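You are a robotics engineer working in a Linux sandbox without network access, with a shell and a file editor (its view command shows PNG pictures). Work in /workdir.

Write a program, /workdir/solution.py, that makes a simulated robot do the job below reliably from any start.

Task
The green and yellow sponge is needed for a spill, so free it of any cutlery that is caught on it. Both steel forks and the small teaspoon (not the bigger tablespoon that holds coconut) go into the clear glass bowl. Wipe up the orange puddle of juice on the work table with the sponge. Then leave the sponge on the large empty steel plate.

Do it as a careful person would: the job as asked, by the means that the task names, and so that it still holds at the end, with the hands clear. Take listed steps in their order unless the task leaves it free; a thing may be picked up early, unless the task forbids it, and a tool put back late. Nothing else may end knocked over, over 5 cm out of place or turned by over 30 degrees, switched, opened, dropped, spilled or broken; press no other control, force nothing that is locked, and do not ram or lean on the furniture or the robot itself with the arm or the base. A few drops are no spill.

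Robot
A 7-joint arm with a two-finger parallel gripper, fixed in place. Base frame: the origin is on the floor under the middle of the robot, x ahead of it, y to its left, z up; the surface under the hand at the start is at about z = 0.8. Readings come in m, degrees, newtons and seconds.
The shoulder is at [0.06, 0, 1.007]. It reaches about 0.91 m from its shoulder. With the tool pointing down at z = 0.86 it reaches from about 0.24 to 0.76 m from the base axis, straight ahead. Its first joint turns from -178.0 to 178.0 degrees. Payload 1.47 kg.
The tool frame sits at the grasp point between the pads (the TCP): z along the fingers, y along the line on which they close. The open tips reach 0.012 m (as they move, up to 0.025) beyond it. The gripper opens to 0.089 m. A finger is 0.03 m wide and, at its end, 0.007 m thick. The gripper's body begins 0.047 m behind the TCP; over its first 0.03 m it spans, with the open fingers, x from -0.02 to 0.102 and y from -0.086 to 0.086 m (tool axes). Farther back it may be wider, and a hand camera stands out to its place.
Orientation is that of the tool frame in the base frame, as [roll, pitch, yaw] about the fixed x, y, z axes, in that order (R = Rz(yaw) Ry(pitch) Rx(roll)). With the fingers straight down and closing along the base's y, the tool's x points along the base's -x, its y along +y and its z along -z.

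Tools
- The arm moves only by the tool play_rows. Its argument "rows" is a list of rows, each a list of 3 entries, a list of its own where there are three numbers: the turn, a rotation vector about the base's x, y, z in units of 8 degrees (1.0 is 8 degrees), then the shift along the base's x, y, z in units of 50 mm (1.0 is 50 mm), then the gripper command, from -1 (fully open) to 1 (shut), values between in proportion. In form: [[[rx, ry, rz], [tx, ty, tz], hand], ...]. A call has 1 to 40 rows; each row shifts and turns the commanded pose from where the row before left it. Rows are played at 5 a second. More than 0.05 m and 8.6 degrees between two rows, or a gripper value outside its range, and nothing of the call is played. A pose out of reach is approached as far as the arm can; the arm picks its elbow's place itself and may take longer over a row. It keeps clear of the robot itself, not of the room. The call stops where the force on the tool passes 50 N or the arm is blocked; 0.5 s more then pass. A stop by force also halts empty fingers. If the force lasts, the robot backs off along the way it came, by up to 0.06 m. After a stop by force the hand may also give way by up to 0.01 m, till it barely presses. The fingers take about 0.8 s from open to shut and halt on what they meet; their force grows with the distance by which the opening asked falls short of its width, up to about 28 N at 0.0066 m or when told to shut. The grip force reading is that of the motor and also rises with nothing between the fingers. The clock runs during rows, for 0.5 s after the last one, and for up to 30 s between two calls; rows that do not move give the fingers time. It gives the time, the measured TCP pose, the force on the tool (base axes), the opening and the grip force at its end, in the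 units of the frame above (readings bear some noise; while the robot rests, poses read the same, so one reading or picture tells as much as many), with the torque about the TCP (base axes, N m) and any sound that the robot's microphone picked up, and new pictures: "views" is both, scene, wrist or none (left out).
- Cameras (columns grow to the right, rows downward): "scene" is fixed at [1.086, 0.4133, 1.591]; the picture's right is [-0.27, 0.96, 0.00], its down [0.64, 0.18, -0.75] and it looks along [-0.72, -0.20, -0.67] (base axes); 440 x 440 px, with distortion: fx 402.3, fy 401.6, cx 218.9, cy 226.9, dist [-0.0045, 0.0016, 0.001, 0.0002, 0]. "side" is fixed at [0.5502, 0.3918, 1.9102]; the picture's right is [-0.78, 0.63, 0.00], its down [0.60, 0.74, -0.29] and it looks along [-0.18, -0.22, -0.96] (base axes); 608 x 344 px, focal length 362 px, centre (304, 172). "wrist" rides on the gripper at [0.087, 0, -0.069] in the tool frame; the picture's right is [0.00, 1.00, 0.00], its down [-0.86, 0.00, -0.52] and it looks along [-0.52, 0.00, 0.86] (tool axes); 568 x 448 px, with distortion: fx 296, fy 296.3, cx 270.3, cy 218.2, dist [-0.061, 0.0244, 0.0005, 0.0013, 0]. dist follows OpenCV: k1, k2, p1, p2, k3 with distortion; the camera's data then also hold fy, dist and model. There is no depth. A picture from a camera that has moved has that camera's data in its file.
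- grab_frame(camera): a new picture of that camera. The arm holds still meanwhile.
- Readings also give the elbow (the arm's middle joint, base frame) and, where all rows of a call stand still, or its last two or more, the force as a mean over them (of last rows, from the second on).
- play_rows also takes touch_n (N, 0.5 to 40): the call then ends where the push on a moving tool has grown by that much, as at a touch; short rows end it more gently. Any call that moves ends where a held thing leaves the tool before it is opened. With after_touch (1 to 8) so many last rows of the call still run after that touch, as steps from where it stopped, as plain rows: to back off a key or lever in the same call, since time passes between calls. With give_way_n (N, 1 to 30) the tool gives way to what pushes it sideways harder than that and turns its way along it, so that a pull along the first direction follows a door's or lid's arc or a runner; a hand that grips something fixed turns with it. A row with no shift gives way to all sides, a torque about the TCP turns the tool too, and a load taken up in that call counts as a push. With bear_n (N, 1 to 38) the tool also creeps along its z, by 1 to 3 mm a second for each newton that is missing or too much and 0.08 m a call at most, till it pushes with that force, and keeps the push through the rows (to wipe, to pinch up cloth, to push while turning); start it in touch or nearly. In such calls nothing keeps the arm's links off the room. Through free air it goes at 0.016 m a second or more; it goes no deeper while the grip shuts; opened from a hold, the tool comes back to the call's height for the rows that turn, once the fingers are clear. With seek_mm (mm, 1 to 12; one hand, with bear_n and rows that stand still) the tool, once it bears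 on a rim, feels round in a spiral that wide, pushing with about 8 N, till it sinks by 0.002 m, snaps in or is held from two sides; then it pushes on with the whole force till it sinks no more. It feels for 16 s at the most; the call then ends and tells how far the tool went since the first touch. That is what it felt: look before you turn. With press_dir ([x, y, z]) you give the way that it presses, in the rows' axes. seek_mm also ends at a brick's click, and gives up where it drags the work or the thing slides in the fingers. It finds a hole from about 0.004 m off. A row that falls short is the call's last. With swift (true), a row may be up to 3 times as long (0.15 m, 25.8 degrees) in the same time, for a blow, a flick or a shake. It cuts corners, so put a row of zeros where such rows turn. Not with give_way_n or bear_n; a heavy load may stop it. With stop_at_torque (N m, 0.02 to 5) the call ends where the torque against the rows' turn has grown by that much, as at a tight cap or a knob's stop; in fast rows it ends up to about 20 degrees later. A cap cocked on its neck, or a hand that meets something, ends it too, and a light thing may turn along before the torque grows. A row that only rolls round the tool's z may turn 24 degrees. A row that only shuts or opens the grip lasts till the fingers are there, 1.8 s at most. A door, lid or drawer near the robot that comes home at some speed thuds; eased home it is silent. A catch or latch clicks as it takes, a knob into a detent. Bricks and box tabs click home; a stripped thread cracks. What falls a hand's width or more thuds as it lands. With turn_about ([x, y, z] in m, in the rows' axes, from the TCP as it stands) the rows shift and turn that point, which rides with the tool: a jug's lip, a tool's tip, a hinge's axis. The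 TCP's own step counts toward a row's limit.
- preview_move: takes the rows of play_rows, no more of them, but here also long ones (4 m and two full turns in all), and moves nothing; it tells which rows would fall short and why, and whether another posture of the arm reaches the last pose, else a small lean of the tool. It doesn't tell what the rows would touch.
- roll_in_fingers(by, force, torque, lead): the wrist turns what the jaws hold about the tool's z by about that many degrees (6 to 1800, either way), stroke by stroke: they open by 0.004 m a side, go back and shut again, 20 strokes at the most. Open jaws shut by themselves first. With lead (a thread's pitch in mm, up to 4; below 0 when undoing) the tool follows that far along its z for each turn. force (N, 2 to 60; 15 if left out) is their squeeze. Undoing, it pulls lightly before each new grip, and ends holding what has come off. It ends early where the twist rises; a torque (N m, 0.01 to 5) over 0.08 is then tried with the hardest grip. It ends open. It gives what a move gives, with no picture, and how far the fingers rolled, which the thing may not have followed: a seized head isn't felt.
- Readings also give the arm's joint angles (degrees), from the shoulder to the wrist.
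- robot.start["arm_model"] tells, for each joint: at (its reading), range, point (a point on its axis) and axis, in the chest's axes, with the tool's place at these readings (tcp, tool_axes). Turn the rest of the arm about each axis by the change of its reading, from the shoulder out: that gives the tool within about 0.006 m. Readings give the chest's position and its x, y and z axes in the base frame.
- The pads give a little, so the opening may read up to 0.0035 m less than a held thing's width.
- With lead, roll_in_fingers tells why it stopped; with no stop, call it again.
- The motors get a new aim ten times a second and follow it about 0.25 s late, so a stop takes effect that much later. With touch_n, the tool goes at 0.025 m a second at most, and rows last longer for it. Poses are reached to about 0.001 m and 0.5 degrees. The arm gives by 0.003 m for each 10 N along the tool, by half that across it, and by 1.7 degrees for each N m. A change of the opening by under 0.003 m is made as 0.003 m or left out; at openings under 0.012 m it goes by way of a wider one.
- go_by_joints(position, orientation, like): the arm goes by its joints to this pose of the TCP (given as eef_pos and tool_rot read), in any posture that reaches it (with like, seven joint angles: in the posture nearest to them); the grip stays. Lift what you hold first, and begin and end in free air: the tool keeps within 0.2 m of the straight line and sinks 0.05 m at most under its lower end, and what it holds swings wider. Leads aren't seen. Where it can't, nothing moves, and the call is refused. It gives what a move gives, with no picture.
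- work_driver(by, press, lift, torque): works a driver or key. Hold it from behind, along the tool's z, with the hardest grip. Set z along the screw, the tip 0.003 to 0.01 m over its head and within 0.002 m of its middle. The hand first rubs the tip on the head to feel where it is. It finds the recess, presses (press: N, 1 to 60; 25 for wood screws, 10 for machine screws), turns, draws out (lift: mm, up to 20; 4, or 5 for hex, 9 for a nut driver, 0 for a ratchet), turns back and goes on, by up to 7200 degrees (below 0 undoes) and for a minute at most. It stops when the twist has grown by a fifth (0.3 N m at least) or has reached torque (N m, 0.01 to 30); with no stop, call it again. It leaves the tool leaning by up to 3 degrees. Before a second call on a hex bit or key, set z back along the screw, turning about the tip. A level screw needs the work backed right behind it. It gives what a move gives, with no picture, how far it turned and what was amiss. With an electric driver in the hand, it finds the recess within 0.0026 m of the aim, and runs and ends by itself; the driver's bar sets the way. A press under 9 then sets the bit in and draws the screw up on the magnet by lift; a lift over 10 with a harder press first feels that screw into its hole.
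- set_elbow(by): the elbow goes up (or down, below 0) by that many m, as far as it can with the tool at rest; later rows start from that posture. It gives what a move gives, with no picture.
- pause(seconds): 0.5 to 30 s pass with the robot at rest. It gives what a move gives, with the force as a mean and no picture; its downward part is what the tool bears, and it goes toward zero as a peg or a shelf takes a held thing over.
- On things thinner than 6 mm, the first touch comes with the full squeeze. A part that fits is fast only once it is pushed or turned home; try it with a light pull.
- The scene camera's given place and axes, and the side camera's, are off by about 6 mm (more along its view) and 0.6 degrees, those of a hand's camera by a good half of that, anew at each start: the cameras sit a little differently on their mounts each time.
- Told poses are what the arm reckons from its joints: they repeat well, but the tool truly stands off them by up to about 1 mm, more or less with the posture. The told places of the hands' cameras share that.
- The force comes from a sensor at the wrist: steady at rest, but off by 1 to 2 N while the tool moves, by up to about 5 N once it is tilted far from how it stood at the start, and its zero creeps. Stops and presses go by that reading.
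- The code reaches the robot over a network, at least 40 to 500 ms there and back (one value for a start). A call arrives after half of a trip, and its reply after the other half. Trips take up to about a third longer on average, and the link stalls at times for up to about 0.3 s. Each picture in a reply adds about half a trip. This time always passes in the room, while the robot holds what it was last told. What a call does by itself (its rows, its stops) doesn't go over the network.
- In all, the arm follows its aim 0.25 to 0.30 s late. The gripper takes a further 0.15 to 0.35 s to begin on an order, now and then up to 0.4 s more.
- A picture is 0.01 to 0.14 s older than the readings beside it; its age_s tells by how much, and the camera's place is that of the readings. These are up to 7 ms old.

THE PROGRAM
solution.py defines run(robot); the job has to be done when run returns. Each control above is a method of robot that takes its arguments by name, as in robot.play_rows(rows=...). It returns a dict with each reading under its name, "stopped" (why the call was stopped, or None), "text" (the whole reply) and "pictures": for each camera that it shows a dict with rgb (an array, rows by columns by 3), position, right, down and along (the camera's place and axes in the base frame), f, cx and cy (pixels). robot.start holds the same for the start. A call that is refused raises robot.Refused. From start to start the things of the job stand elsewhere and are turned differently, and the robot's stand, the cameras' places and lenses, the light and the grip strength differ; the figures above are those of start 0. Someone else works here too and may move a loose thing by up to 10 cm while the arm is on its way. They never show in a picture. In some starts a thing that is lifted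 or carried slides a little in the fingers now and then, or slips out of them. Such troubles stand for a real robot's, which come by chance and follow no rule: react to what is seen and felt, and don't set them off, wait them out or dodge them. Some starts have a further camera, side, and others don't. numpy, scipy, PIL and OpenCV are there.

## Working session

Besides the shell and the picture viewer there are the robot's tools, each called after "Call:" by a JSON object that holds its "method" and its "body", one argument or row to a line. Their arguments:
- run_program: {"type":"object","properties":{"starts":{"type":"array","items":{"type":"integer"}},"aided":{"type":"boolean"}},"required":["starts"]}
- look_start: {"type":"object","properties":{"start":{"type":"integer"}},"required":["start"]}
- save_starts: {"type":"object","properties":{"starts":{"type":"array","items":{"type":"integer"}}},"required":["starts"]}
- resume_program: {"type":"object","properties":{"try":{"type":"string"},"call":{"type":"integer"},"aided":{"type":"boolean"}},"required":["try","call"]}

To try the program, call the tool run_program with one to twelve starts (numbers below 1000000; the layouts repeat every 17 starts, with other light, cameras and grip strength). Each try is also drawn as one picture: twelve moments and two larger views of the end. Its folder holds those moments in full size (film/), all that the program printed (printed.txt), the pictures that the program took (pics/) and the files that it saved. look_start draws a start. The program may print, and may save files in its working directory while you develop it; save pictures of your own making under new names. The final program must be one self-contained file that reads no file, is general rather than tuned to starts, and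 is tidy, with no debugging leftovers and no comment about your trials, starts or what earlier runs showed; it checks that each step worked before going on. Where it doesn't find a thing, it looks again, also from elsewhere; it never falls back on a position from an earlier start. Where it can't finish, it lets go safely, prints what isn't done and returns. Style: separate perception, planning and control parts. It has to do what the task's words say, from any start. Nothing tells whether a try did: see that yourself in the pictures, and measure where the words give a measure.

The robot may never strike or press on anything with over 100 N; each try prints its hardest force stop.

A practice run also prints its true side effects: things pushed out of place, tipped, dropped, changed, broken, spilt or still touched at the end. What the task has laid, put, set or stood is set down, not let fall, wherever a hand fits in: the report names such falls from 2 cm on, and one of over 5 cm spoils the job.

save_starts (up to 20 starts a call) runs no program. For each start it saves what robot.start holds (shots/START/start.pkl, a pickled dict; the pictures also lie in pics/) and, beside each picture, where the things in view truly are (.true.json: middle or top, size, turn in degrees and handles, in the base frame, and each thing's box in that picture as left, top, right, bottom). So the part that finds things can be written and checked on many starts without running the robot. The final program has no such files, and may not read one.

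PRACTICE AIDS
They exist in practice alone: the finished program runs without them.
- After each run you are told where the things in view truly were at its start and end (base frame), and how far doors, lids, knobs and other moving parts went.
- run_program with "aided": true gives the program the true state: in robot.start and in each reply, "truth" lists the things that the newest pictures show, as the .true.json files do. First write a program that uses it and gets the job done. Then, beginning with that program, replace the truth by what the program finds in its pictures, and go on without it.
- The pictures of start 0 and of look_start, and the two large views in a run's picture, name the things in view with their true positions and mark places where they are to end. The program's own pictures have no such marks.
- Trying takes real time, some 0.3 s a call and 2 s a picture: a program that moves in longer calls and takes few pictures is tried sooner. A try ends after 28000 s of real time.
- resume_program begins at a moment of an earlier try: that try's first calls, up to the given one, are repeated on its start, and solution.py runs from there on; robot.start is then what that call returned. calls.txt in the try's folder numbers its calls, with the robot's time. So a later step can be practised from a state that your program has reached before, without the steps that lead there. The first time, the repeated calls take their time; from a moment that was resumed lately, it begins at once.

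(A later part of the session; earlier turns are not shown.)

```bash
cd /workdir; cat src/e_terrain.py src/f_plan.py
```

```text
# ======================================================================================
# Perception: what stands in the hand's way
# ======================================================================================

def table_evidence(views, grid):
    """For each view, the cells where it shows the bare table, and those where something hides it."""
    shots = [view.from_above(grid, TABLE_Z) for view in views]
    slopes = [np.gradient(grain(rgb, 0.9, 5.0))[::-1] for rgb, _ in shots]
    valid = [morph(valid, cv2.MORPH_ERODE, 4) for _, valid in shots]
    best = np.full((len(views), *grid.shape), -np.inf, np.float32)
    for i, j in itertools.combinations(range(len(views)), 2):
        shared, baseline = valid[i] & valid[j], grid.axes @ (views[j].place - views[i].place)[:2]
        if shared.any() and np.linalg.norm(baseline) > 0.06:
            du, dv = (baseline / np.linalg.norm(baseline)).tolist()
            a, b = (np.tanh((slopes[k][0] * du + slopes[k][1] * dv) / 2) for k in (i, j))
            likeness = blur(a * b, 3.5) / np.sqrt(blur(a * a, 3.5) * blur(b * b, 3.5) + 1e-4)
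            best[[i, j]] = np.maximum(best[[i, j]], np.where(shared, likeness, -np.inf))
    bare = np.array([morph(layer > 0.55, cv2.MORPH_OPEN, 3) for layer in best])
    return bare, ~bare & np.isfinite(best) & hull(bare.any(0))


class Terrain:
    """The heights of all that stands around some places, and how far inside the table's edge each cell is."""

    def __init__(self, places):
        self.centre = (np.min(places, 0) + np.max(places, 0)) / 2
        self.size = np.ptp(places, axis=0)[:2] + 0.48
        self.grid = Grid(self.centre, self.size, 0.003)
        self.points = self.grid.points(TABLE_Z)
        self.heights = np.full(self.grid.shape, TABLE_Z, np.float32)
        self.inland = np.zeros(self.grid.shape, np.float32)
        self.widened = {}

    def carve(self, views, known_points):
        """Besides the known things, take as solid what hides the table in two views and is seen through in none."""
        table = Grid(self.centre, self.size + 0.32, 0.002)
        bare, hidden = table_evidence(views, table)
        inland = table.cell * ndimage.distance_transform_edt(hull(morph(bare.any(0), cv2.MORPH_OPEN, 10)))
        self.inland = table.value_at(inland, self.points)
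        levels, verdicts, solid = TABLE_Z + np.arange(0.01, 0.19, 0.01), hidden - np.float32(100) * bare, []
        for z in levels:
            votes = np.zeros(self.grid.shape, np.float32)
            for view, vote in zip(views, verdicts):
                stretch = (view.place[2] - TABLE_Z) / (view.place[2] - z)
                votes += sample(vote, table.to_cells(view.place + (self.points - view.place) * stretch))
            solid.append(morph(votes > 1.5, cv2.MORPH_OPEN, 1))
        lumps, _ = ndimage.label(solid & ~self.near(known_points, 0.024), np.ones((3, 3, 3)))
        on_table = np.setdiff1d(lumps[:2], [0])
        for z, layer in zip(levels, lumps):
            self.heights[np.isin(layer, on_table)] = z

    def near(self, points, margin):
        """The cells within the margin of any of these points."""
        cells = np.zeros(self.grid.shape, np.uint8)
        for cell in np.rint(self.grid.to_cells(points)).astype(int).tolist():
            cv2.circle(cells, cell, round(margin / self.grid.cell), 1, -1)
        return cells > 0

    def put_dish(self, dish, place):
        radius = apart(self.points, place)
        self.heights[radius < dish.radius] = TABLE_Z + np.interp(radius[radius < dish.radius], *dish.face.T)

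    def put_sponge(self, sponge):
        self.heights[sponge.covers(self.points)] = SPONGE_TOP

    def put_piece(self, points):
        """Add a piece of cutlery by the points of its outline."""
        for point in points:
            spot = self.near([point], 0.005)
            self.heights[spot] = np.maximum(self.heights[spot], point[2] + 0.004)

    def intrusion(self, points, margin=0.0):
        """How deep the deepest of these points (last but one axis) lies in things widened by the margin."""
        if margin not in self.widened:
            operation = cv2.MORPH_DILATE if margin > 0 else cv2.MORPH_ERODE
            self.widened[margin] = morph(self.heights, operation, abs(margin) / self.grid.cell)
        return (sample(self.widened[margin], self.grid.to_cells(points), TABLE_Z) - points[..., 2]).max(-1)


# ======================================================================================
# Perception: what is known of the table
# ======================================================================================

class Scene:
    """The last known places of the things of the job."""
    CLOSE_RANGE = 0.18

    def __init__(self):
        self.dishes = {BOWL: None, PLATE: None}
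        self.sponge = None
        self.puddle = None
        self.loose = []
        self.stowed = []
        self.tablespoon = []
        self.first_seen = []
        self.refuted = []
        self.survey_views = []
        self.surveyed_points = np.empty((0, 3))

    def missing(self, besides=()):
        """The kinds of cutlery that are not in the bowl, nor among these pieces."""
        kinds = [FORK, FORK, TEASPOON]
        for piece in (*self.stowed, *besides):
            kinds.remove(piece.kind)
        return kinds

    def next_piece(self):
        """What lies on the sponge comes first; then what has been moved, as it may lie on top of another."""
        def urgency(piece):
            moved = not any(piece.coincides(other) for other in self.first_seen)
            return piece.is_on_sponge, moved, piece.kind.length, piece.score

        return max(self.loose, key=urgency)

    def note_dish(self, dish, place):
        """What lies in the bowl goes where the bowl goes."""
        if dish is BOWL and self.dishes[BOWL] is not None:
            self.stowed = [replace(piece, place=piece.place + place - self.dishes[BOWL]) for piece in self.stowed]
        self.dishes[dish] = place

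    def note_survey(self, views, grid):
        self.loose, self.tablespoon = [], []
        self.note(views, grid, np.ones(grid.shape, bool), close=False)
        self.survey_views, self.surveyed_points = views, self.known_points()
        self.first_seen = self.first_seen or list(self.loose)

    def note_close_look(self, views, place):
        self.loose = [piece for piece in self.loose if apart(piece.place, place) > self.CLOSE_RANGE - 0.02]
        grid = Grid(place, (0.58, 0.58), 0.0015)
        align(views, grid)
        self.note(views, grid, apart(grid.points(TABLE_Z), place) < self.CLOSE_RANGE, close=True)

    def note(self, views, grid, allowed, close):
        """Take in all that these views show of the allowed cells."""
        edges, table = Edges(views, grid), grid.points(TABLE_Z)
        for dish in self.dishes:
            place = find_dish(edges, dish, allowed)
            if place is not None:
                self.note_dish(dish, place)
        sponge = find_sponge(views, grid)
        if any(grid.value_at(allowed, seen.place) for seen in (sponge, self.sponge) if seen is not None):
            self.sponge = sponge
        if self.puddle is None:
            wet = find_puddle(views, grid)
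            self.puddle = None if wet is None else table[wet]
        if self.missing(besides=self.loose):
            reachable = (apart(table, SHOULDER) > 0.15) & (apart(table, SHOULDER) < 0.87)
            self.note_cutlery(edges, allowed & reachable, sponge, close)

    def is_plausible(self, piece):
        """No piece lies under the bowl's foot, nor where it has twice been looked for in vain."""
        bowl = self.dishes[BOWL]
        misses = sum(other.kind is piece.kind and apart(other.place, piece.place) < 0.012 for other in self.refuted)
        return misses < 2 and (bowl is None or apart(piece.points, bowl).min() > BOWL.face[0, 0])

    def note_cutlery(self, edges, allowed, sponge, close):
        """Look for the pieces whose place is not known; after the first survey they may have tumbled."""
        wanted, bowl = self.missing(besides=self.loose), self.dishes[BOWL]
        if bowl is not None:
            allowed = allowed & (apart(edges.grid.points(TABLE_Z), bowl) > 0.07)
        shapes = any_way_up if self.survey_views else face_up
        candidates = [piece for piece in cutlery_candidates(edges, wanted, shapes, allowed, sponge)
                      if self.is_plausible(piece) and (not close or is_distinct(piece, edges.views))]
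        known = [replace(piece, score=np.inf) for piece in self.tablespoon]
        found = assign(known + candidates, [*wanted, TABLESPOON], taken=self.loose + self.stowed)
        self.tablespoon = [piece for piece in found if piece.kind is TABLESPOON]
        self.loose += [piece for piece in found if piece.kind is not TABLESPOON]

    def known_points(self):
        """Points all over the things whose shape is known."""
        things = [dish.points(place) for dish, place in self.dishes.items() if place is not None]
        things += [thing.points for thing in (self.sponge, *self.loose, *self.stowed) if thing is not None]
        return np.vstack([np.empty((0, 3)), *things])

    def terrain(self, places, views, leaving_out=None):
        """What stands around some places: the known things but one, and whatever else the views show."""
        terrain = Terrain(places)
        if views:
            terrain.carve(views, np.vstack([self.surveyed_points, self.known_points()]))
        for dish, place in self.dishes.items():
            if place is not None:
                terrain.put_dish(dish, place)
        if self.sponge is not None and self.sponge is not leaving_out:
            terrain.put_sponge(self.sponge)
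        for piece in self.loose + self.stowed:
            if piece is not leaving_out:
                terrain.put_piece(piece.points)
        return terrain


# ======================================================================================
# Planning
# ======================================================================================

CRUISE_Z = 1.02
LOOK_OPENING = 0.026
PINCH_OPENING = 0.017
RELEASE_OPENING = 0.022
SPONGE_SQUEEZE = 0.045


def cheapest_first(ranked):
    """The options of a list of (cost, option), in order."""
    return [option for _, option in sorted(ranked, key=lambda entry: entry[0])]


def in_reach(pose):
    """A rough test by the place of the wrist."""
    outward = unit(azimuth(pose.place))
    wrist = pose.backed(0.247).place - 0.076 * outward - SHOULDER
    return np.linalg.norm(wrist) < 0.633 and wrist @ outward > 0.1


def within_reach(pose):
    """The nearest pose further in or further out that the arm reaches."""
    outward = unit(azimuth(pose.place))
    options = (pose.shifted(shift * outward) for shift in sorted(np.arange(-30, 31) / 100, key=abs))
    return next((option for option in options if in_reach(option)), pose)


def aloft(pose):
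    """The pose backed along the fingers until it is above all things."""
    return within_reach(pose.backed(max(CRUISE_Z - pose.place[2], 0) / -pose.axes[2, 2]))


def at_ease(pose):
    """A high pose in the middle of the arm's range, on the same side."""
    return Pose(from_shoulder(azimuth(pose.place), 0.45, CRUISE_Z + 0.1), azimuth(pose.place))


def between(start, goal, step, turn):
    """Poses from start to goal, both included, on a sweep about the shoulder."""
    ends = np.array([[azimuth(pose.place), apart(pose.place, SHOULDER), pose.place[2], pose.heading, pose.pitch,
                      pose.roll] for pose in (start, goal)])
    change = ends[1] - ends[0]
    length = np.linalg.norm([np.radians(change[0]) * ends[:, 1].max(), *change[1:3]])
    count = int(max(1, np.ceil(length / step), np.ceil(np.linalg.norm(change[3:]) / turn)))
    return [Pose(from_shoulder(*values[:3]), *values[3:]) for values in np.linspace(*ends, count + 1)]


def route(start, goal):
    """Stops on the way between two high poses: the arm swings and turns at the smaller radius."""
    radii = [apart(pose.place, SHOULDER) for pose in (start, goal)]
    goal = replace(goal, heading=azimuth(goal.place) + wrap(goal.heading - azimuth(goal.place)))
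    if apart(start.place, goal.place) < 0.12 and abs(start.heading - goal.heading) < 45:
        return [goal]
    radius = np.clip(min(radii), 0.36, 0.58)
    return [replace(pose, place=from_shoulder(azimuth(pose.place), radius, max(pose.place[2], CRUISE_Z)))
            for pose in (start, goal)] + [goal]


def pivoted(body):
    """These points of the tool frame, also swung as far to both sides as a load may pivot between the pads."""
    pads = np.array([0.0, 0.0, 0.015])
    return np.vstack([Rotation.from_euler("y", angle, degrees=True).apply(body - pads) + pads
                      for angle in (-35, -18, 0, 18, 35)])


def skimming(path, body, terrain, dish, place):
    """A path set just high enough to clear what is seen, low things that are not, and the dish if it is moved."""
    points, swept = (np.array([pose.to_base(shape) for pose in path]) for shape in (body, pivoted(body)))
    floor = TABLE_Z + np.maximum(dish.height * (apart(points, place) < dish.radius + 0.1), 0.045)
    rises = np.maximum(terrain.intrusion(swept, 0.018) + 0.018, (floor - points[..., 2]).max(1) + 0.025)
    heights = np.array([pose.place[2] for pose in path]) + rises
    steps = np.abs(np.subtract.outer(*[np.arange(len(path))] * 2))
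    return [pose.at_height(z) for pose, z in zip(path, (heights - 0.018 * steps).max(1))]


def hazard(path, terrain):
    """A cost for what may come of a slip on this path: a long fall, or one near the table's edge."""
    places = np.array([pose.place for pose in path])
    brink = np.maximum(1 - terrain.grid.value_at(terrain.inland, places) / 0.2, 0)
    return (20 * (places[:, 2] - TABLE_Z) ** 2 + 2 * brink ** 2).sum()


def plan_carry(start, goal, body, terrain, dish, place):
    """A low way well inside the table's edge to above a pose in a dish, where the hand tilts; [] if there is none."""
    level = replace(goal, pitch=start.pitch, roll=start.roll)
    sweep, ranked = between(start, level, 0.018, 7.0), []
    for bulge in np.arange(-8, 5) * 0.05 * apart(start.place, goal.place):
        bends = bulge * np.sin(np.linspace(0, np.pi, len(sweep)))
        path = [pose.shifted(bend * unit(azimuth(pose.place))) for pose, bend in zip(sweep, bends)]
        path = skimming(path + between(level, goal, 0.018, 7.0)[1:], body, terrain, dish, place)
        if all(in_reach(pose) for pose in path):
            ranked.append((hazard(path, terrain), path))
    return next(iter(cheapest_first(ranked)), [])


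def survey_stations(middle, number):
    """Looks straight down over the table; each further survey looks from other places."""
    offsets = np.array([-60, -45, -28, -12, 4, 20, 36, 50]) + (0, 8, -8)[number % 3]
    radii = [(0.38, 0.56), (0.62, 0.33), (0.46, 0.65)][number % 3]
    return [Pose(from_shoulder(middle + offset, radii[k % 2], 1.17), middle + offset, CAMERA_DOWN_PITCH)
            for k, offset in enumerate(offsets)]


def overhead(place, turns=(0, 60, -60, 90, -90), height=0.34):
    """A look straight down at a place, which the fingers do not hide."""
    options = [Pose(place, heading, CAMERA_DOWN_PITCH).bringing(
        CAMERA_ON_TOOL, at_height(place - 0.06 * unit(heading), TABLE_Z + height))
        for heading in azimuth(place) + np.array(turns)]
    return next((option for option in options if in_reach(option)), within_reach(options[0]))


def flanks(piece):
    """Looks straight down on both sides of a piece, which show how close its tall neighbours stand."""
    ahead = piece.place + 0.05 * unit(azimuth(piece.place))
    return [overhead(ahead + across * unit(piece.yaw + 90), turns=[0]) for across in (-0.06, 0.06)]


def past_the_sponge(place):
    """A look down at a place over the front edge of the held sponge."""
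    heading = azimuth(place) + 60
    return within_reach(Pose(at_height(place - 0.045 * unit(heading), CRUISE_Z), heading))


def crowding(terrain, pose, hand, floor):
    """A cost for the hand coming close to, or into, anything above the floor on its way in to a pose."""
    points = np.vstack([pose.backed(distance).to_base(hand) for distance in (0.0, 0.03, 0.06)])
    points[:, 2] = np.maximum(points[:, 2], floor + 0.005)
    costs = {0.012: 1.5, 0.003: 4.0, -0.006: 4.0, -0.015: 4.0}
    return sum(cost for margin, cost in costs.items() if terrain.intrusion(points, margin) > 0)


@dataclass(frozen=True)
class Pinch:
    """A way to take a piece: how far toward its head, and how the hand is turned and leaned to it."""
    along: float
    turn: float
    pitch: float
    roll: float

    def pose(self, piece):
        """The pose where the finger tips, about to shut, just touch what the piece lies on."""
        tips = np.vstack([finger_tiers(PINCH_OPENING, side)[0] for side in (-1, 1)])
        pose = Pose(piece.spot(self.along), piece.yaw + self.turn, self.pitch, self.roll)
        return pose.backed((pose.to_base(tips)[:, 2].min() - piece.place[2]) / pose.axes[2, 2])

    def awkwardness(self, piece):
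        """Upright is best, and at the neck, which stands highest and is where the piece balances."""
        shallow = abs(self.roll) * (piece.spot(self.along - 0.015)[2] < piece.place[2] + 0.008)
        return (abs(self.along + 0.003) / 0.01 + 2.5 * (self.turn == 0) + abs(self.pitch) / 8 + (self.pitch < 0)
                + abs(self.roll) / 5 + shallow / 3)


PLAIN_PINCH = Pinch(-0.003, 180, 0, 0)


def is_hemmed_in(piece, terrain):
    return crowding(terrain, PLAIN_PINCH.pose(piece), hand_points(LOOK_OPENING), piece.place[2]) > 2


def plan_pinches(piece, terrain, failed):
    """Ways to take a piece, the best first; after failed ones, room counts for more."""
    hand, ranked = hand_points(LOOK_OPENING), []
    offsets = [along for along in (-0.003, -0.016, -0.03, -0.045) if along > -0.25 * piece.kind.length]
    for way in itertools.product(offsets, (180, 0), (0, 12, -12, 22, -22, 32), (0, 9, -9, 17, -17)):
        pinch = Pinch(*way)
        pose = pinch.pose(piece)
        if in_reach(pose) and in_reach(pose.backed(0.11)):
            room = (1 + len(failed)) * crowding(terrain, pose, hand, piece.place[2])
            ranked.append((pinch.awkwardness(piece) + room + 3 * failed.count(pinch), pinch))
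    return cheapest_first(ranked)


def plan_shove(piece, sponge):
    """The ends of a stroke with shut fingers that moves the sponge off a piece on the table, if it is too close."""
    fingers = PLAIN_PINCH.pose(piece).to_base(np.vstack([finger_tiers(LOOK_OPENING, side)[2] for side in (-1, 1)]))
    if sponge is None or piece.is_on_sponge or not sponge.covers(fingers, 0.002).any():
        return None
    away = unit(piece.yaw + 90) * np.sign(unit(piece.yaw + 90) @ (sponge.place - piece.place))
    side = sponge.place + ((sponge.points - sponge.place) @ away).min() * away
    heading = azimuth(side) + wrap(piece.yaw - azimuth(side), 180)
    start = Pose(at_height(side - 0.014 * away, TABLE_Z + 0.018 + tip_reach(0.0)), heading)
    return start, start.shifted(0.036 * away)


def plan_rakes(piece, terrain):
    """The ends of strokes with shut fingers that swing one end of a hemmed-in piece into the open, the best first."""
    hand, tips = hand_points(0.0), np.vstack([finger_tiers(0.0, side)[0] for side in (-1, 1)])
    bulk = (terrain.heights - TABLE_Z) * (apart(terrain.points, piece.place) < 0.1)
    out = unit(piece.yaw + (90 if (bulk * ((terrain.points - piece.place) @ unit(piece.yaw + 90))).sum() < 0 else -90))
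    ends, ranked = [(0.012 - piece.kind.length / 2, 0.009), (piece.kind.length / 2 - 0.02, 0.017)], []
    for (along, gap), *attitude in itertools.product(ends, range(0, 360, 20), (0, -12, -24, 20, 40), (0, 15, -15)):
        pose = Pose(at_height(piece.spot(along), TABLE_Z), *attitude)
        offsets = pose.to_base(tips) - pose.place
        start = pose.shifted(-((offsets @ out).max() + gap) * out - offsets[:, 2].min() * UP)
        stroke = [start.shifted(length * out) for length in (0.0, 0.035, 0.07)]
        if all(in_reach(stop) for stop in (start.backed(0.1), *stroke)):
            room = sum(crowding(terrain, stop, hand, TABLE_Z) for stop in stroke)
            lean = (abs(pose.pitch) + abs(pose.roll)) / 30
            ranked.append((room + lean + (along > 0), (start.backed(-0.004), stroke[-1])))
    return cheapest_first(ranked)


def plan_into_bowl(kind, held, taken_at, bowl, terrain, shunned):
    """Poses that lay a held piece deep in the bowl, if possible not at a shunned heading; the best first."""
    hand, middle, ranked = hand_points(RELEASE_OPENING), (held.min(0) + held.max(0)) / 2, []
    for turn, less in itertools.product(range(-180, 180, 20), (0, 8, 16)):
        heading = azimuth(bowl) + turn
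        pose = Pose(bowl, heading, taken_at.pitch + kind.rest_slope - less).bringing(middle, bowl)
        shifts = lattice(np.arange(0, 0.05, 0.004), np.arange(-2, 3) * 0.012, [0.0]) @ level_axes(heading)
        rises = np.maximum(terrain.intrusion(shifts[:, None] + pose.to_base(held)),
                           terrain.intrusion(shifts[:, None] + pose.to_base(hand), 0.006))
        pose = pose.shifted(shifts[rises.argmin()] + rises.min() * UP)
        if in_reach(pose) and in_reach(pose.shifted(0.13 * UP)):
            tried = sum(abs(wrap(heading - other)) < 35 for other in shunned)
            twist = abs(turn) / 30000 + max(abs(heading - taken_at.heading) - 200, 0) / 5000
            ranked.append((rises.min() + twist + max(pose.pitch - 40, 0) / 1500 + 0.03 * tried, pose))
    return cheapest_first(ranked)


def laid_piece(piece, pose, held, pinch):
    """The held piece as it lies when let go at this pose."""
    slope = (pose.pitch - pinch.pitch) * (1 if pinch.turn else -1)
    laid = replace(piece, outline=piece.outline.sloped(slope), yaw=pose.heading - pinch.turn)
    return replace(laid, place=laid.place + pose.to_base(held).mean(0) - laid.points.mean(0))


def sponge_grip(sponge, turn, along=0.0):
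    return Pose(at_height(sponge.place + along * unit(sponge.yaw), SPONGE_TOP + 0.002), sponge.yaw + turn)


def plan_sponge_grips(sponge, terrain):
    """Ways (turn, along) to take the sponge across its width, the best first."""
    def cost(way):
        pose = sponge_grip(sponge, *way)
        return (crowding(terrain, pose, hand_points(FULLY_OPEN), TABLE_Z + 0.01) + 200 * abs(way[1])
                + abs(wrap(pose.heading - azimuth(pose.place))) / 180)

    return sorted(itertools.product((0, 180), (0.0, -0.015, 0.015)), key=cost)


def plan_wipe(wet, held, terrain):
    """Corners of a path to and fro over the wet points that keeps the held sponge off other things."""
    body, options = np.vstack([held, hand_points(SPONGE_SQUEEZE)]), []
    for turn in range(-90, 91, 15):
        heading = azimuth(wet.mean(0)) + turn
        axes = level_axes(heading)
        local = wet @ axes.T
        middle, half = (local.max(0) + local.min(0)) / 2, (local.max(0) - local.min(0)) / 2
        length, width = max(half[0] + 0.01, 0.035), max(half[1] - 0.01, 0.01)
        corners, swept = [], np.zeros(len(wet), bool)
        for number, across in enumerate(np.linspace(-width, width, int(np.ceil(width / 0.0125)) + 1)):
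            lane = middle + lattice(np.linspace(-length, length, 15) * (-1) ** number, [across], [0.0])
            poses = [Pose(at_height(spot, SPONGE_TOP + 0.006), heading) for spot in lane @ axes]
            free = [k for k, pose in enumerate(poses) if terrain.intrusion(pose.to_base(body), 0.012) < 0]
            if len(free) > 3 and free[-1] - free[0] == len(free) - 1:
                corners += [poses[free[0]], poses[free[-1]]]
                swept |= (np.abs(local[:, None, :2] - lane[free, :2]) < (0.015, 0.015)).all(2).any(1)
        if corners and all(in_reach(pose) for pose in corners):
            options.append((swept.mean() - 0.004 * len(corners) - half[1], corners))
    return max(options, key=lambda option: option[0])[1] if options else []


def plan_onto_plate(held, plate, terrain):
    """Poses that set the held sponge on the plate, the best first."""
    hand, ranked = hand_points(0.08), []
    bottom = np.array([*held[:, :2].mean(0), held[:, 2].max()])
    for inset, pitch, turn in itertools.product((0.0, 0.015, 0.03), (0, 10, 20), (0, 45, -45, 90, -90)):
        spot = plate - inset * unit(azimuth(plate)) + PLATE.face[0, 1] * UP
        pose = Pose(plate, azimuth(plate) + turn, pitch).bringing(bottom, spot)
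        if in_reach(pose) and in_reach(pose.backed(0.06)):
            room = crowding(terrain, pose, hand, TABLE_Z + 0.02)
            ranked.append((100 * inset + pitch / 2 + abs(turn) / 180 + room, pose))
    return cheapest_first(ranked)
```

```bash
cd /workdir; cat src/g_control.py src/c_edges.py; cat dev/hooks.py; ls runs | tail -70 | tr '\n' ' '
```

```text
# ======================================================================================
# Control
# ======================================================================================

class Setback(Exception):
    """A step did not work; it may after a new look."""


class FellShort(Setback):
    """The arm did not get to a pose in its present posture."""


class Arm:
    """Moves the hand, and knows its pose and what it holds."""

    def __init__(self, robot):
        self.robot, self.reading = robot, robot.start
        self.finger_command = float(np.clip(1 - 2 * self.reading["width"] / FULLY_OPEN, -1, 1))
        self.mounting = None
        self.held = None

    @property
    def pose(self):
        """The hand's pose; its heading counts whole turns as the last joint does."""
        axes = Rotation.from_euler("xyz", self.reading["tool_rot"], degrees=True).as_matrix()
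        pose = Pose.from_axes(self.reading["eef_pos"], axes)
        by_joint = azimuth(pose.place) - self.reading["joint angles"][6]
        return replace(pose, heading=by_joint + wrap(pose.heading - by_joint))

    @property
    def tips_z(self):
        tips = [finger_tiers(self.reading["width"], side)[0] for side in (-1, 1)]
        return self.pose.to_base(np.vstack(tips))[:, 2].min()

    @property
    def body(self):
        """Points all over the hand and what it holds, in the tool frame."""
        return np.vstack([hand_points(self.reading["width"]), self.held])

    @property
    def is_gripping(self):
        return self.reading["width"] > 0.0012 and self.reading["grip_force"] > 2.5

    def rows(self, path):
        return [[(Rotation.from_matrix(b.axes @ a.axes.T).as_rotvec(degrees=True) / 8).tolist(),
                 ((b.place - a.place) / 0.05).tolist(), self.finger_command] for a, b in zip(path, path[1:])]

    def path(self, goals, step):
        path = [self.pose]
        for goal in goals:
            path += between(path[-1], goal, step, 7.0)[1:]
        return path

    def play(self, path, **options):
        """Follow a path; tell whether a touch that was asked for ended it."""
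        rows = self.rows(path)
        for first in range(0, len(rows), 40):
            self.reading = self.robot.play_rows(rows=rows[first:first + 40], **options)
            stop, aim = self.reading["stopped"], path[min(first + 40, len(rows))]
            if self.held is not None and not self.is_gripping:
                raise Setback("what the hand held has slipped out")
            if stop and "touch_n" in options and "changed by" in stop:
                return True
            if stop:
                raise Setback(f"the arm was stopped: {stop}")
            if apart(self.pose.place, aim.place) > 0.012 or abs(wrap(self.pose.heading - aim.heading)) > 6:
                raise FellShort("the arm fell short of a pose")
        return False

    def move(self, goal, step=0.025, **options):
        """Go to a pose nearby, turning the short way."""
        heading = self.pose.heading + wrap(goal.heading - self.pose.heading)
        return self.play(self.path([replace(goal, heading=heading)], step), **options)

    def feel_down(self, goal, step, force):
        """Go toward a pose until the hand touches something; tell whether it did."""
        return self.move(goal, step, touch_n=force)

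    def rise(self):
        if self.pose.place[2] < CRUISE_Z - 0.01:
            self.move(within_reach(self.pose.at_height(CRUISE_Z)))

    def back_out(self):
        """Back away a little along the fingers."""
        if self.pose.place[2] < CRUISE_Z - 0.05:
            self.move(self.pose.backed(0.04), 0.012)

    def withdraw(self):
        self.back_out()
        self.rise()

    def glide(self, stops):
        """Go through these poses; tell whether the arm got to the last without its elbow swinging out."""
        with contextlib.suppress(FellShort):
            self.play(self.path(stops, 0.04 if self.held is None else 0.025))
            return abs(self.reading["joint angles"][2]) < 30
        return False

    def fly(self, stops):
        """Go through high poses; if the arm cannot, go to the last by the joints."""
        goal = stops[-1]
        if not (self.glide(stops) or self.take_posture(goal)
                or self.take_posture(at_ease(self.pose)) and self.take_posture(goal)):
            raise FellShort("the arm finds no way to a pose")

    def travel(self, goal):
        """Go high over everything to a pose, or to the nearest one above it."""
        self.rise()
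        self.fly(route(self.pose, aloft(goal)))

    def take_posture(self, goal):
        """Go to a high pose with the elbow up; tell whether the robot could."""
        orientation = Rotation.from_matrix(goal.axes).as_euler("xyz", degrees=True)
        like = [azimuth(goal.place), -30, 0, 120, 0, 60, azimuth(goal.place) - goal.heading]
        try:
            self.reading = self.robot.go_by_joints(position=goal.place.tolist(), orientation=orientation.tolist(),
                                                   like=like)
        except self.robot.Refused:
            return False
        return True

    def reaches(self, goal):
        """Ask the robot whether it can go to a low pose by the usual way."""
        stops = route(self.pose, aloft(goal))
        goal = replace(goal, heading=stops[-1].heading)
        path = [self.pose]
        for stop in (*stops, goal):
            path += between(path[-1], stop, 0.1, 25.0)[1:]
        return "fall short" not in self.robot.preview_move(rows=self.rows(path))["text"]

    def grip(self, width):
        self.finger_command = float(np.clip(1 - 2 * width / FULLY_OPEN, -1, 1))
        self.reading = self.robot.play_rows(rows=[[[0, 0, 0], [0, 0, 0], self.finger_command]] * 2)

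    def release(self, width):
        self.held = None
        self.grip(width)

    def sweep(self, start, end):
        """Bring the shut fingers down to start, or to just above what they meet, and draw them level to end."""
        self.grip(0.0)
        self.travel(start)
        self.move(start.backed(0.1))
        if self.feel_down(start.backed(0.015), 0.005, 3.0) or self.feel_down(start, 0.001, 1.5):
            self.move(self.pose.backed(0.001))
        self.move(end.at_height(self.pose.place[2]), 0.004, touch_n=6.0)

    def rub(self, corners, force):
        """Slide along these corners, bearing down with this force."""
        for corner in corners:
            self.move(corner.at_height(self.pose.place[2]), 0.008, bear_n=force)

    def look(self):
        picture = self.robot.grab_frame(camera="wrist")["pictures"]["wrist"]
        return View(picture, (self.pose, self.reading["width"], self.held), self.mounting)

    def look_from(self, pose):
        """Look from this pose, or from as near to it as the arm gets."""
        with contextlib.suppress(FellShort):
            self.travel(pose)
        return self.look()


# ======================================================================================
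# Perception: things known by their outline
# ======================================================================================

EDGE_DIRECTIONS = 12
ALL_YAWS = np.arange(0, 360, 3)
DISH_FIT = 0.27
OPPONENT_COLOURS = np.array([[1 / 3, 1 / 3, 1 / 3], [1.0, 0.0, -1.0], [-0.7, 1.4, -0.7]], np.float32)


def edge_strength(rgb, cell):
    """For each direction, how much an edge across it stands out from its surroundings (about 0 to 1)."""
    colours = blur(rgb @ OPPONENT_COLOURS.T, 0.6)
    dx, dy = (cv2.Sobel(colours, cv2.CV_32F, *order, ksize=1) for order in ((1, 0), (0, 1)))
    offsets = np.moveaxis(np.indices((13, 13))[::-1] - 6, 0, -1)
    length = min(0.003 / cell, 3.0)
    layers = []
    for k in range(EDGE_DIRECTIONS):
        normal, tangent = (unit(180 * k / EDGE_DIRECTIONS + turn)[:2] for turn in (0, 90))
        streak = np.exp(-0.5 * ((offsets @ normal / 0.5) ** 2 + (offsets @ tangent / length) ** 2))
        step = cv2.filter2D(cv2.addWeighted(dx, normal[0], dy, normal[1], 0), -1, streak / streak.sum())
        size = np.sqrt(cv2.transform(step * step, np.ones((1, 3))))
        span = int(0.04 / cell) | 1
        usual = cv2.blur(size, (span, span)) + 2
        layers.append((size - usual) / (size + usual))
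    return 2 * np.array(layers)


class Edges:
    """Edges of several views on one grid, for any height."""
    LEVEL = 0.004

    def __init__(self, views, grid):
        self.views, self.grid, self.levels = views, grid, {}

    def at(self, z):
        level = round((z - TABLE_Z) / self.LEVEL)
        if level not in self.levels:
            self.levels[level] = fuse(self.views, self.grid, TABLE_Z + level * self.LEVEL,
                                      lambda rgb: edge_strength(rgb, self.grid.cell), EDGE_DIRECTIONS)
        return self.levels[level]

    def fit(self, outline, base, yaw):
        """How well the outline fits, for each cell as its middle, on a support at height base."""
        rows, columns = self.grid.shape
        score = np.zeros((rows, columns), np.float32)
        turn = yaw - self.grid.yaw
        shifts = np.rint(outline.marks[:, :2] @ level_axes(turn)[:2, :2] / self.grid.cell)
        for (du, dv), (_, _, height, normal, weight) in zip(shifts.astype(int), outline.marks):
            if abs(du) < columns and abs(dv) < rows:
                layer = self.at(base + height)[round((normal + turn) * EDGE_DIRECTIONS / 180) % EDGE_DIRECTIONS]
                source = layer[max(dv, 0):rows + min(dv, 0), max(du, 0):columns + min(du, 0)]
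                target = score[max(-dv, 0):rows - max(dv, 0), max(-du, 0):columns - max(du, 0)]
                cv2.scaleAdd(source, weight, target, target)
        return score / np.maximum(outline.marks[:, 4], 0).sum()

    def search(self, outline, base, yaws=(0.0,), count=1, spacing=0.03, allowed=None):
        """The best (score, place, yaw) of an outline, at most one within each spacing."""
        best = np.full(self.grid.shape, -1, np.float32)
        best_yaw = np.zeros(self.grid.shape, np.float32)
        for yaw in yaws:
            score = self.fit(outline, base, yaw)
            best_yaw[score > best] = yaw
            np.maximum(best, score, best)
        if allowed is not None:
            best[~allowed] = -1
        found = []
        for _ in range(count):
            _, score, _, cell = cv2.minMaxLoc(best)
            found.append((score, at_height(self.grid.to_world(cell), base), float(best_yaw[cell[::-1]])))
            cv2.circle(best, cell, int(spacing / self.grid.cell), -1, -1)
        return found


def find_dish(edges, dish, allowed=None):
    """The dish's place on the table, or None."""
    score, place, _ = edges.search(dish.outline, TABLE_Z, allowed=allowed)[0]
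    seen = np.any([view.sees(place + dish.outline.points) for view in edges.views], axis=0).mean()
    return place if score > DISH_FIT * max(seen, 0.5) else None


def face_up(kind):
    return [kind.face_up]


def any_way_up(kind):
    """The shapes of a piece that may have tumbled."""
    return [kind.face_up, *kind.tumbled]


def leaning(kind):
    """The shapes of a piece at rest in the bowl: on its bottom, head down or up, or tumbled on top of others."""
    return ([kind.face_up.sloped(slope) for slope in (kind.rest_slope - 3, kind.rest_slope - 12, -kind.rest_slope)]
            + [outline.sloped(kind.rest_slope - 7) for outline in kind.tumbled])


def match_cutlery(edges, kind, shapes, base, yaws, allowed, count=1):
    """The best fits of each shape of a kind, good or not."""
    return [Piece(kind, outline, place, yaw, score) for outline in shapes(kind)
            for score, place, yaw in edges.search(outline, base, yaws, count, 0.015, allowed)]


def best_of(pieces):
    return max(pieces, key=lambda piece: piece.evidence)


def refit(piece, views, reach, turn, shapes=None, cell=0.001):
    """The best fit of this kind of piece within reach and turn of where it is thought to lie."""
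    grid = Grid(piece.place, (0.25 + 2 * reach, 0.08 + 2 * reach), cell, piece.yaw)
    offsets = np.abs((grid.points(piece.place[2]) - piece.place) @ level_axes(piece.yaw).T)
    allowed = (offsets[..., 0] <= reach) & (offsets[..., 1] <= min(reach, 0.014))
    return best_of(match_cutlery(Edges(views, grid), piece.kind, shapes or (lambda kind: [piece.outline]),
                                 piece.place[2], piece.yaw + np.linspace(-turn, turn, 13), allowed))


def stands_out(piece, view):
    """By how many grey levels the handle differs more from its two sides than they do from each other."""
    line = np.array([piece.spot(along) for along in np.linspace(-0.42, 0.05, 16) * piece.kind.length])
    sides = line + np.multiply.outer([-0.011, -0.002, 0.0, 0.002, 0.011], unit(piece.yaw + 90))[:, None]
    left, *middle, right = sample(view.rgb, view.project(sides)) @ OPPONENT_COLOURS.T
    detour = np.linalg.norm(middle - left, axis=-1) + np.linalg.norm(middle - right, axis=-1)
    return np.median((detour.max(0) / 2 - np.linalg.norm(left - right, axis=-1)) * view.sees(line))


def is_credible(piece, views):
    """Whether the outline fits well and its handle is more than a mere edge, such as the table's."""
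    nearest = sorted(views, key=lambda view: apart(view.place, piece.place) - view.sees(piece.points).mean())[:2]
    return (piece.score > piece.kind.least_fit + piece.outline.doubt
            and any(stands_out(piece, view) > 4 for view in nearest))


def head_fit(piece, views):
    marks = piece.outline.marks
    head = Outline(marks[marks[:, 0] > 0.14 * piece.kind.length])
    return refit(replace(piece, outline=head), views, 0.002, 0.5).score


def is_distinct(piece, views):
    """Whether both the whole and its head fit as well as those of a real piece do in a look from close by."""
    return piece.score > 0.46 and head_fit(piece, views) > 0.22


def identify(piece, views):
    """The piece, or the big spoon if that fits the same thing about as well; the head counts twice."""
    spoon = best_of([refit(replace(piece, kind=TABLESPOON, yaw=piece.yaw + turn), views, 0.04, 6, face_up, 0.0015)
                     for turn in (0, 180)])
    lead = piece.score - spoon.score + head_fit(piece, views) - head_fit(spoon, views)
    return piece if lead > 0.1 else spoon


def confirm(piece, view):
    """The piece as a new view shows it, or None if it is not there."""
    piece = refit(piece, [view], 0.012, 9, any_way_up, 0.0015)
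    return piece if is_distinct(piece, [view]) and identify(piece, [view]) is piece else None


def assign(candidates, wanted, taken=()):
    """For the wanted kinds, the best candidates that explain different things."""
    kept, wanted = [], list(wanted)
    for piece in sorted(candidates, key=lambda piece: -piece.evidence):
        if piece.kind in wanted and not any(piece.coincides(other) for other in (*taken, *kept)):
            kept.append(piece)
            wanted.remove(piece.kind)
    return kept


def cutlery_candidates(edges, kinds, shapes, allowed, sponge):
    """Credible fits of these kinds in the allowed cells, on the table or on the sponge, or of the big spoon."""
    supports = [(edges, TABLE_Z, allowed)]
    if sponge is not None:
        top = Edges(edges.views, Grid(sponge.place, (0.33, 0.33), 0.0015))
        supports = [(edges, TABLE_Z, allowed & ~sponge.covers(edges.grid.points(TABLE_Z))),
                    (top, SPONGE_TOP - 0.004, sponge.covers(top.grid.points(SPONGE_TOP), 0.014))]
    pieces = []
    for kind in dict.fromkeys(kinds):
        hints = [piece for support, base, cells in supports
                 for piece in match_cutlery(support, kind, shapes, base, ALL_YAWS, cells, 4)]
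        pieces += [refit(hint, edges.views, 0.006, 3, cell=0.0015)
                   for hint in assign(hints, [kind] * 5) if hint.score > 0.7 * kind.least_fit]
    pieces = [piece for piece in pieces if is_credible(piece, edges.views)]
    return [identify(piece, edges.views) for piece in assign(pieces, [FORK, TEASPOON] * 5)]


def find_in_bowl(view, bowl, kind, stowed):
    """The best fit of one more piece of this kind in the bowl, or None."""
    edges = Edges([view], Grid(bowl, (0.3, 0.3), 0.0015))
    allowed = apart(edges.grid.points(0.0), bowl) < 0.055
    hints = match_cutlery(edges, kind, leaning, TABLE_Z + kind.rest_height, ALL_YAWS, allowed, 4)
    fits = [refit(hint, [view], 0.004, 3) for hint in assign(hints, [kind] * 6, stowed)]
    sure = [piece for piece in fits if piece.score > kind.least_fit + 2 * piece.outline.doubt]
    return next(iter(assign(sure, [kind], stowed)), None)



# ---------------- development hooks ----------------
import pickle as _pk, traceback as _tb, time as _time
_LOG = open('log.txt', 'w'); _N = [0]; _ARM = [None]
def _log(*a):
    t = _ARM[0].reading['t'] if _ARM[0] else 0
    print('%6.1f' % t, *a, file=_LOG, flush=True)
def _fmt(x):
    if isinstance(x, Piece): return '%s(%.2f %s %.0f o%d)' % (x.kind.name, x.score, x.place.round(3).tolist(), wrap(x.yaw), next((r for r, o in zip((0, 180, 97, -97, 50, -50), any_way_up(x.kind)) if o is x.outline), -1))
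    if isinstance(x, Pose): return 'Pose(%s h%.0f p%.0f r%.0f)' % (x.place.round(3).tolist(), x.heading, x.pitch, x.roll)
    if isinstance(x, Sponge): return 'Sponge(%s %.0f %.2f)' % (x.place.round(3).tolist(), x.yaw, x.bare)
    if isinstance(x, np.ndarray): return str(x.round(3).tolist()) if x.size < 7 else 'arr(%d)' % (x.sum() if x.dtype == bool else len(x))
    if isinstance(x, (list, tuple)): return '[' + ' '.join(_fmt(i) for i in x[:5]) + ']'
    if isinstance(x, (float, np.floating)): return '%.3f' % x
    return str(x)[:90]
def _wrap(owner, name, extra=None):
    f = owner[name] if isinstance(owner, dict) else getattr(owner, name)
    def g(*a, **k):
        r = f(*a, **k); _log(name, _fmt(r) if r is not None or not extra else '', extra(*a) if extra else ''); return r
    if isinstance(owner, dict): owner[name] = g
    else: setattr(owner, name, g)
def _look(self):
    import sys
    _ARM[0] = self
    r = self.robot.grab_frame(camera='wrist'); p = r['pictures']['wrist']; _N[0] += 1
    fr = sys._getframe(1)
    while fr.f_code.co_name in ('look_from', '<listcomp>', 'g', 'look_into_bowl', 'look_from_both_sides'): fr = fr.f_back
    tag = fr.f_code.co_name.replace('_', '')
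    _pk.dump(dict(p, cam='wrist', pos=self.pose.place, R=self.pose.axes, width=self.reading['width'], held=self.held, truth=r.get('truth')), open('p%03d_%s.pkl' % (_N[0], tag), 'wb'))
    if self.mounting is not None: np.save('cal.npy', self.mounting)
    if tag != 'survey': _log('   pic', _N[0], tag, ' '.join('%s%s' % (t['name'][:4], np.round(t['centre'], 3).tolist()) for t in r.get('truth') or [] if t['name'] in ('fork', 'teaspoon', 'sponge') and apart(t['centre'], self.pose.place) < 0.12))
    return View(p, (self.pose, self.reading['width'], self.held), self.mounting)
Arm.look = _look
_st = lambda a, *x: '%s F%s w%.4f g%.1f' % (_fmt(a.pose), a.reading['wrist_force'], a.reading['width'], a.reading['grip_force'])
_wrap(Arm, 'feel_down', lambda a, goal, *x: _st(a) + ' goal z %.3f' % goal.place[2]); _wrap(Arm, 'grip', _st); _wrap(Arm, 'rub', _st); _wrap(Arm, 'take_posture', lambda a, *x: a.reading['joint angles'])
for _n in ('follow', 'first_in_reach', 'dish_shift', 'go_over'): _wrap(Job, _n)
for _n in ('find_in_bowl', 'find_sponge', 'find_puddle', 'plan_wipe'): _wrap(globals(), _n)
_wrap(Spill, 'left_in')
_wrap(Scene, 'note', lambda s, *a: '%s %s %s %s' % (_fmt(list(s.dishes.values())), _fmt(s.loose), _fmt(s.tablespoon), _fmt(s.puddle.mean(0)) if s.puddle is not None else None))
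_reaches = Arm.reaches
def _r(self, goal):
    ok = _reaches(self, goal)
    if not ok: _log('   unreachable', _fmt(goal))
    return ok
Arm.reaches = _r
def _si(self, msg):
    Exception.__init__(self, msg); a = _ARM[0]; _log('SETBACK', msg, _st(a) if a else ''); print('setback t=%.0f pic%d:' % (a.reading['t'] if a else 0, _N[0]), msg[:80])
Setback.__init__ = _si
_tp = Arm.take_posture
class _Spy:
    def __init__(s, r): s.r = r
    def __getattr__(s, n): return getattr(s.r, n)
    def go_by_joints(s, **k):
        try: return s.r.go_by_joints(**k)
        except s.r.Refused as e: _log('REFUSED', str(e)[:300], k); raise
_ai = Arm.__init__
def _ai2(self, robot): _ai(self, _Spy(robot))
Arm.__init__ = _ai2
_EL = [9, 0]
_play = Arm.play
def _p(self, path, **o):
    _ARM[0] = self
    try: return _play(self, path, **o)
    finally:
        e = self.reading['elbow'][2]
        if e < _EL[0]: _EL[:] = e, self.reading['t']
        if e < 1.03 or abs(self.reading['joint angles'][0]) > 150: _log('   elbow', self.reading['elbow'], self.reading['joint angles'], _fmt(self.pose))
Arm.play = _p
_run = run
def run(robot):
    try: _run(robot)
    except Exception: _log(_tb.format_exc()); print(_tb.format_exc()[-700:])
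    _log('END cpu', _time.process_time(), 'lowest elbow', _EL)
_play3 = Arm.play
def _p3(self, path, **o):
    h = self.held is not None; w = self.reading['width']
    try: return _play3(self, path, **o)
    finally:
        r = self.reading
        if h and (abs(r['width'] - w) > 0.0008 or (r['stopped'] and 'changed by' not in r['stopped'])): _log('   held', 'w %.4f->%.4f g%.1f' % (w, r['width'], r['grip_force']), _fmt(path[0]), '->', _fmt(self.pose), str(r['stopped'])[:150], [l for l in r['text'].split('\n') if 'sound' in l.lower()])
Arm.play = _p3
_wrap(globals(), 'plan_carry', lambda *a: '')
_pc = plan_carry
def plan_carry(*a):
    import io
    global _LOG
    keep, _LOG = _LOG, io.StringIO(); p = _pc(*a); _LOG = keep
    _log('carry', len(p), [round(q.place[2] * 100 - 80) for q in p[::4]], _fmt(p[-1]) if p else ''); return p
_gl = Arm.glide
def _g(self, stops):
    ok = _gl(self, stops)
    if not ok: _log('   GLIDE FAILED', _fmt(self.pose), '->', _fmt(stops[-1]), self.reading['joint angles'])
    return ok
Arm.glide = _g
019_start34 019_start35 019_start36 020_start36 021_start36 022_start1700 022_start1701 022_start1702 022_start1703 022_start1704 022_start1705 022_start1706 022_start1707 022_start1708 023_start1701 023_start1702 023_start1705 023_start1706 024_start1701 024_start1702 024_start1705 024_start1706 024_start1708 024_start1709 024_start1711 024_start1712 025_start1713 025_start1714 025_start1715 025_start1716 025_start1717 025_start1720 026_start1716 027_start1716 028_start2001 028_start2002 028_start2003 028_start2004 028_start2005 028_start2006 028_start2007 028_start2008 028_start2009 028_start2010 028_start2011 028_start2012 029_start2013 029_start2014 029_start2015 029_start2016 029_start2017 029_start3100 029_start3101 029_start3102 029_start3103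 029_start3104 029_start3105 029_start3106 030_start40001 030_start40002 030_start40003 030_start40004 030_start40005 030_start40006 030_start40007 030_start40008 030_start40009 030_start40010 030_start40011 030_start40012 
```

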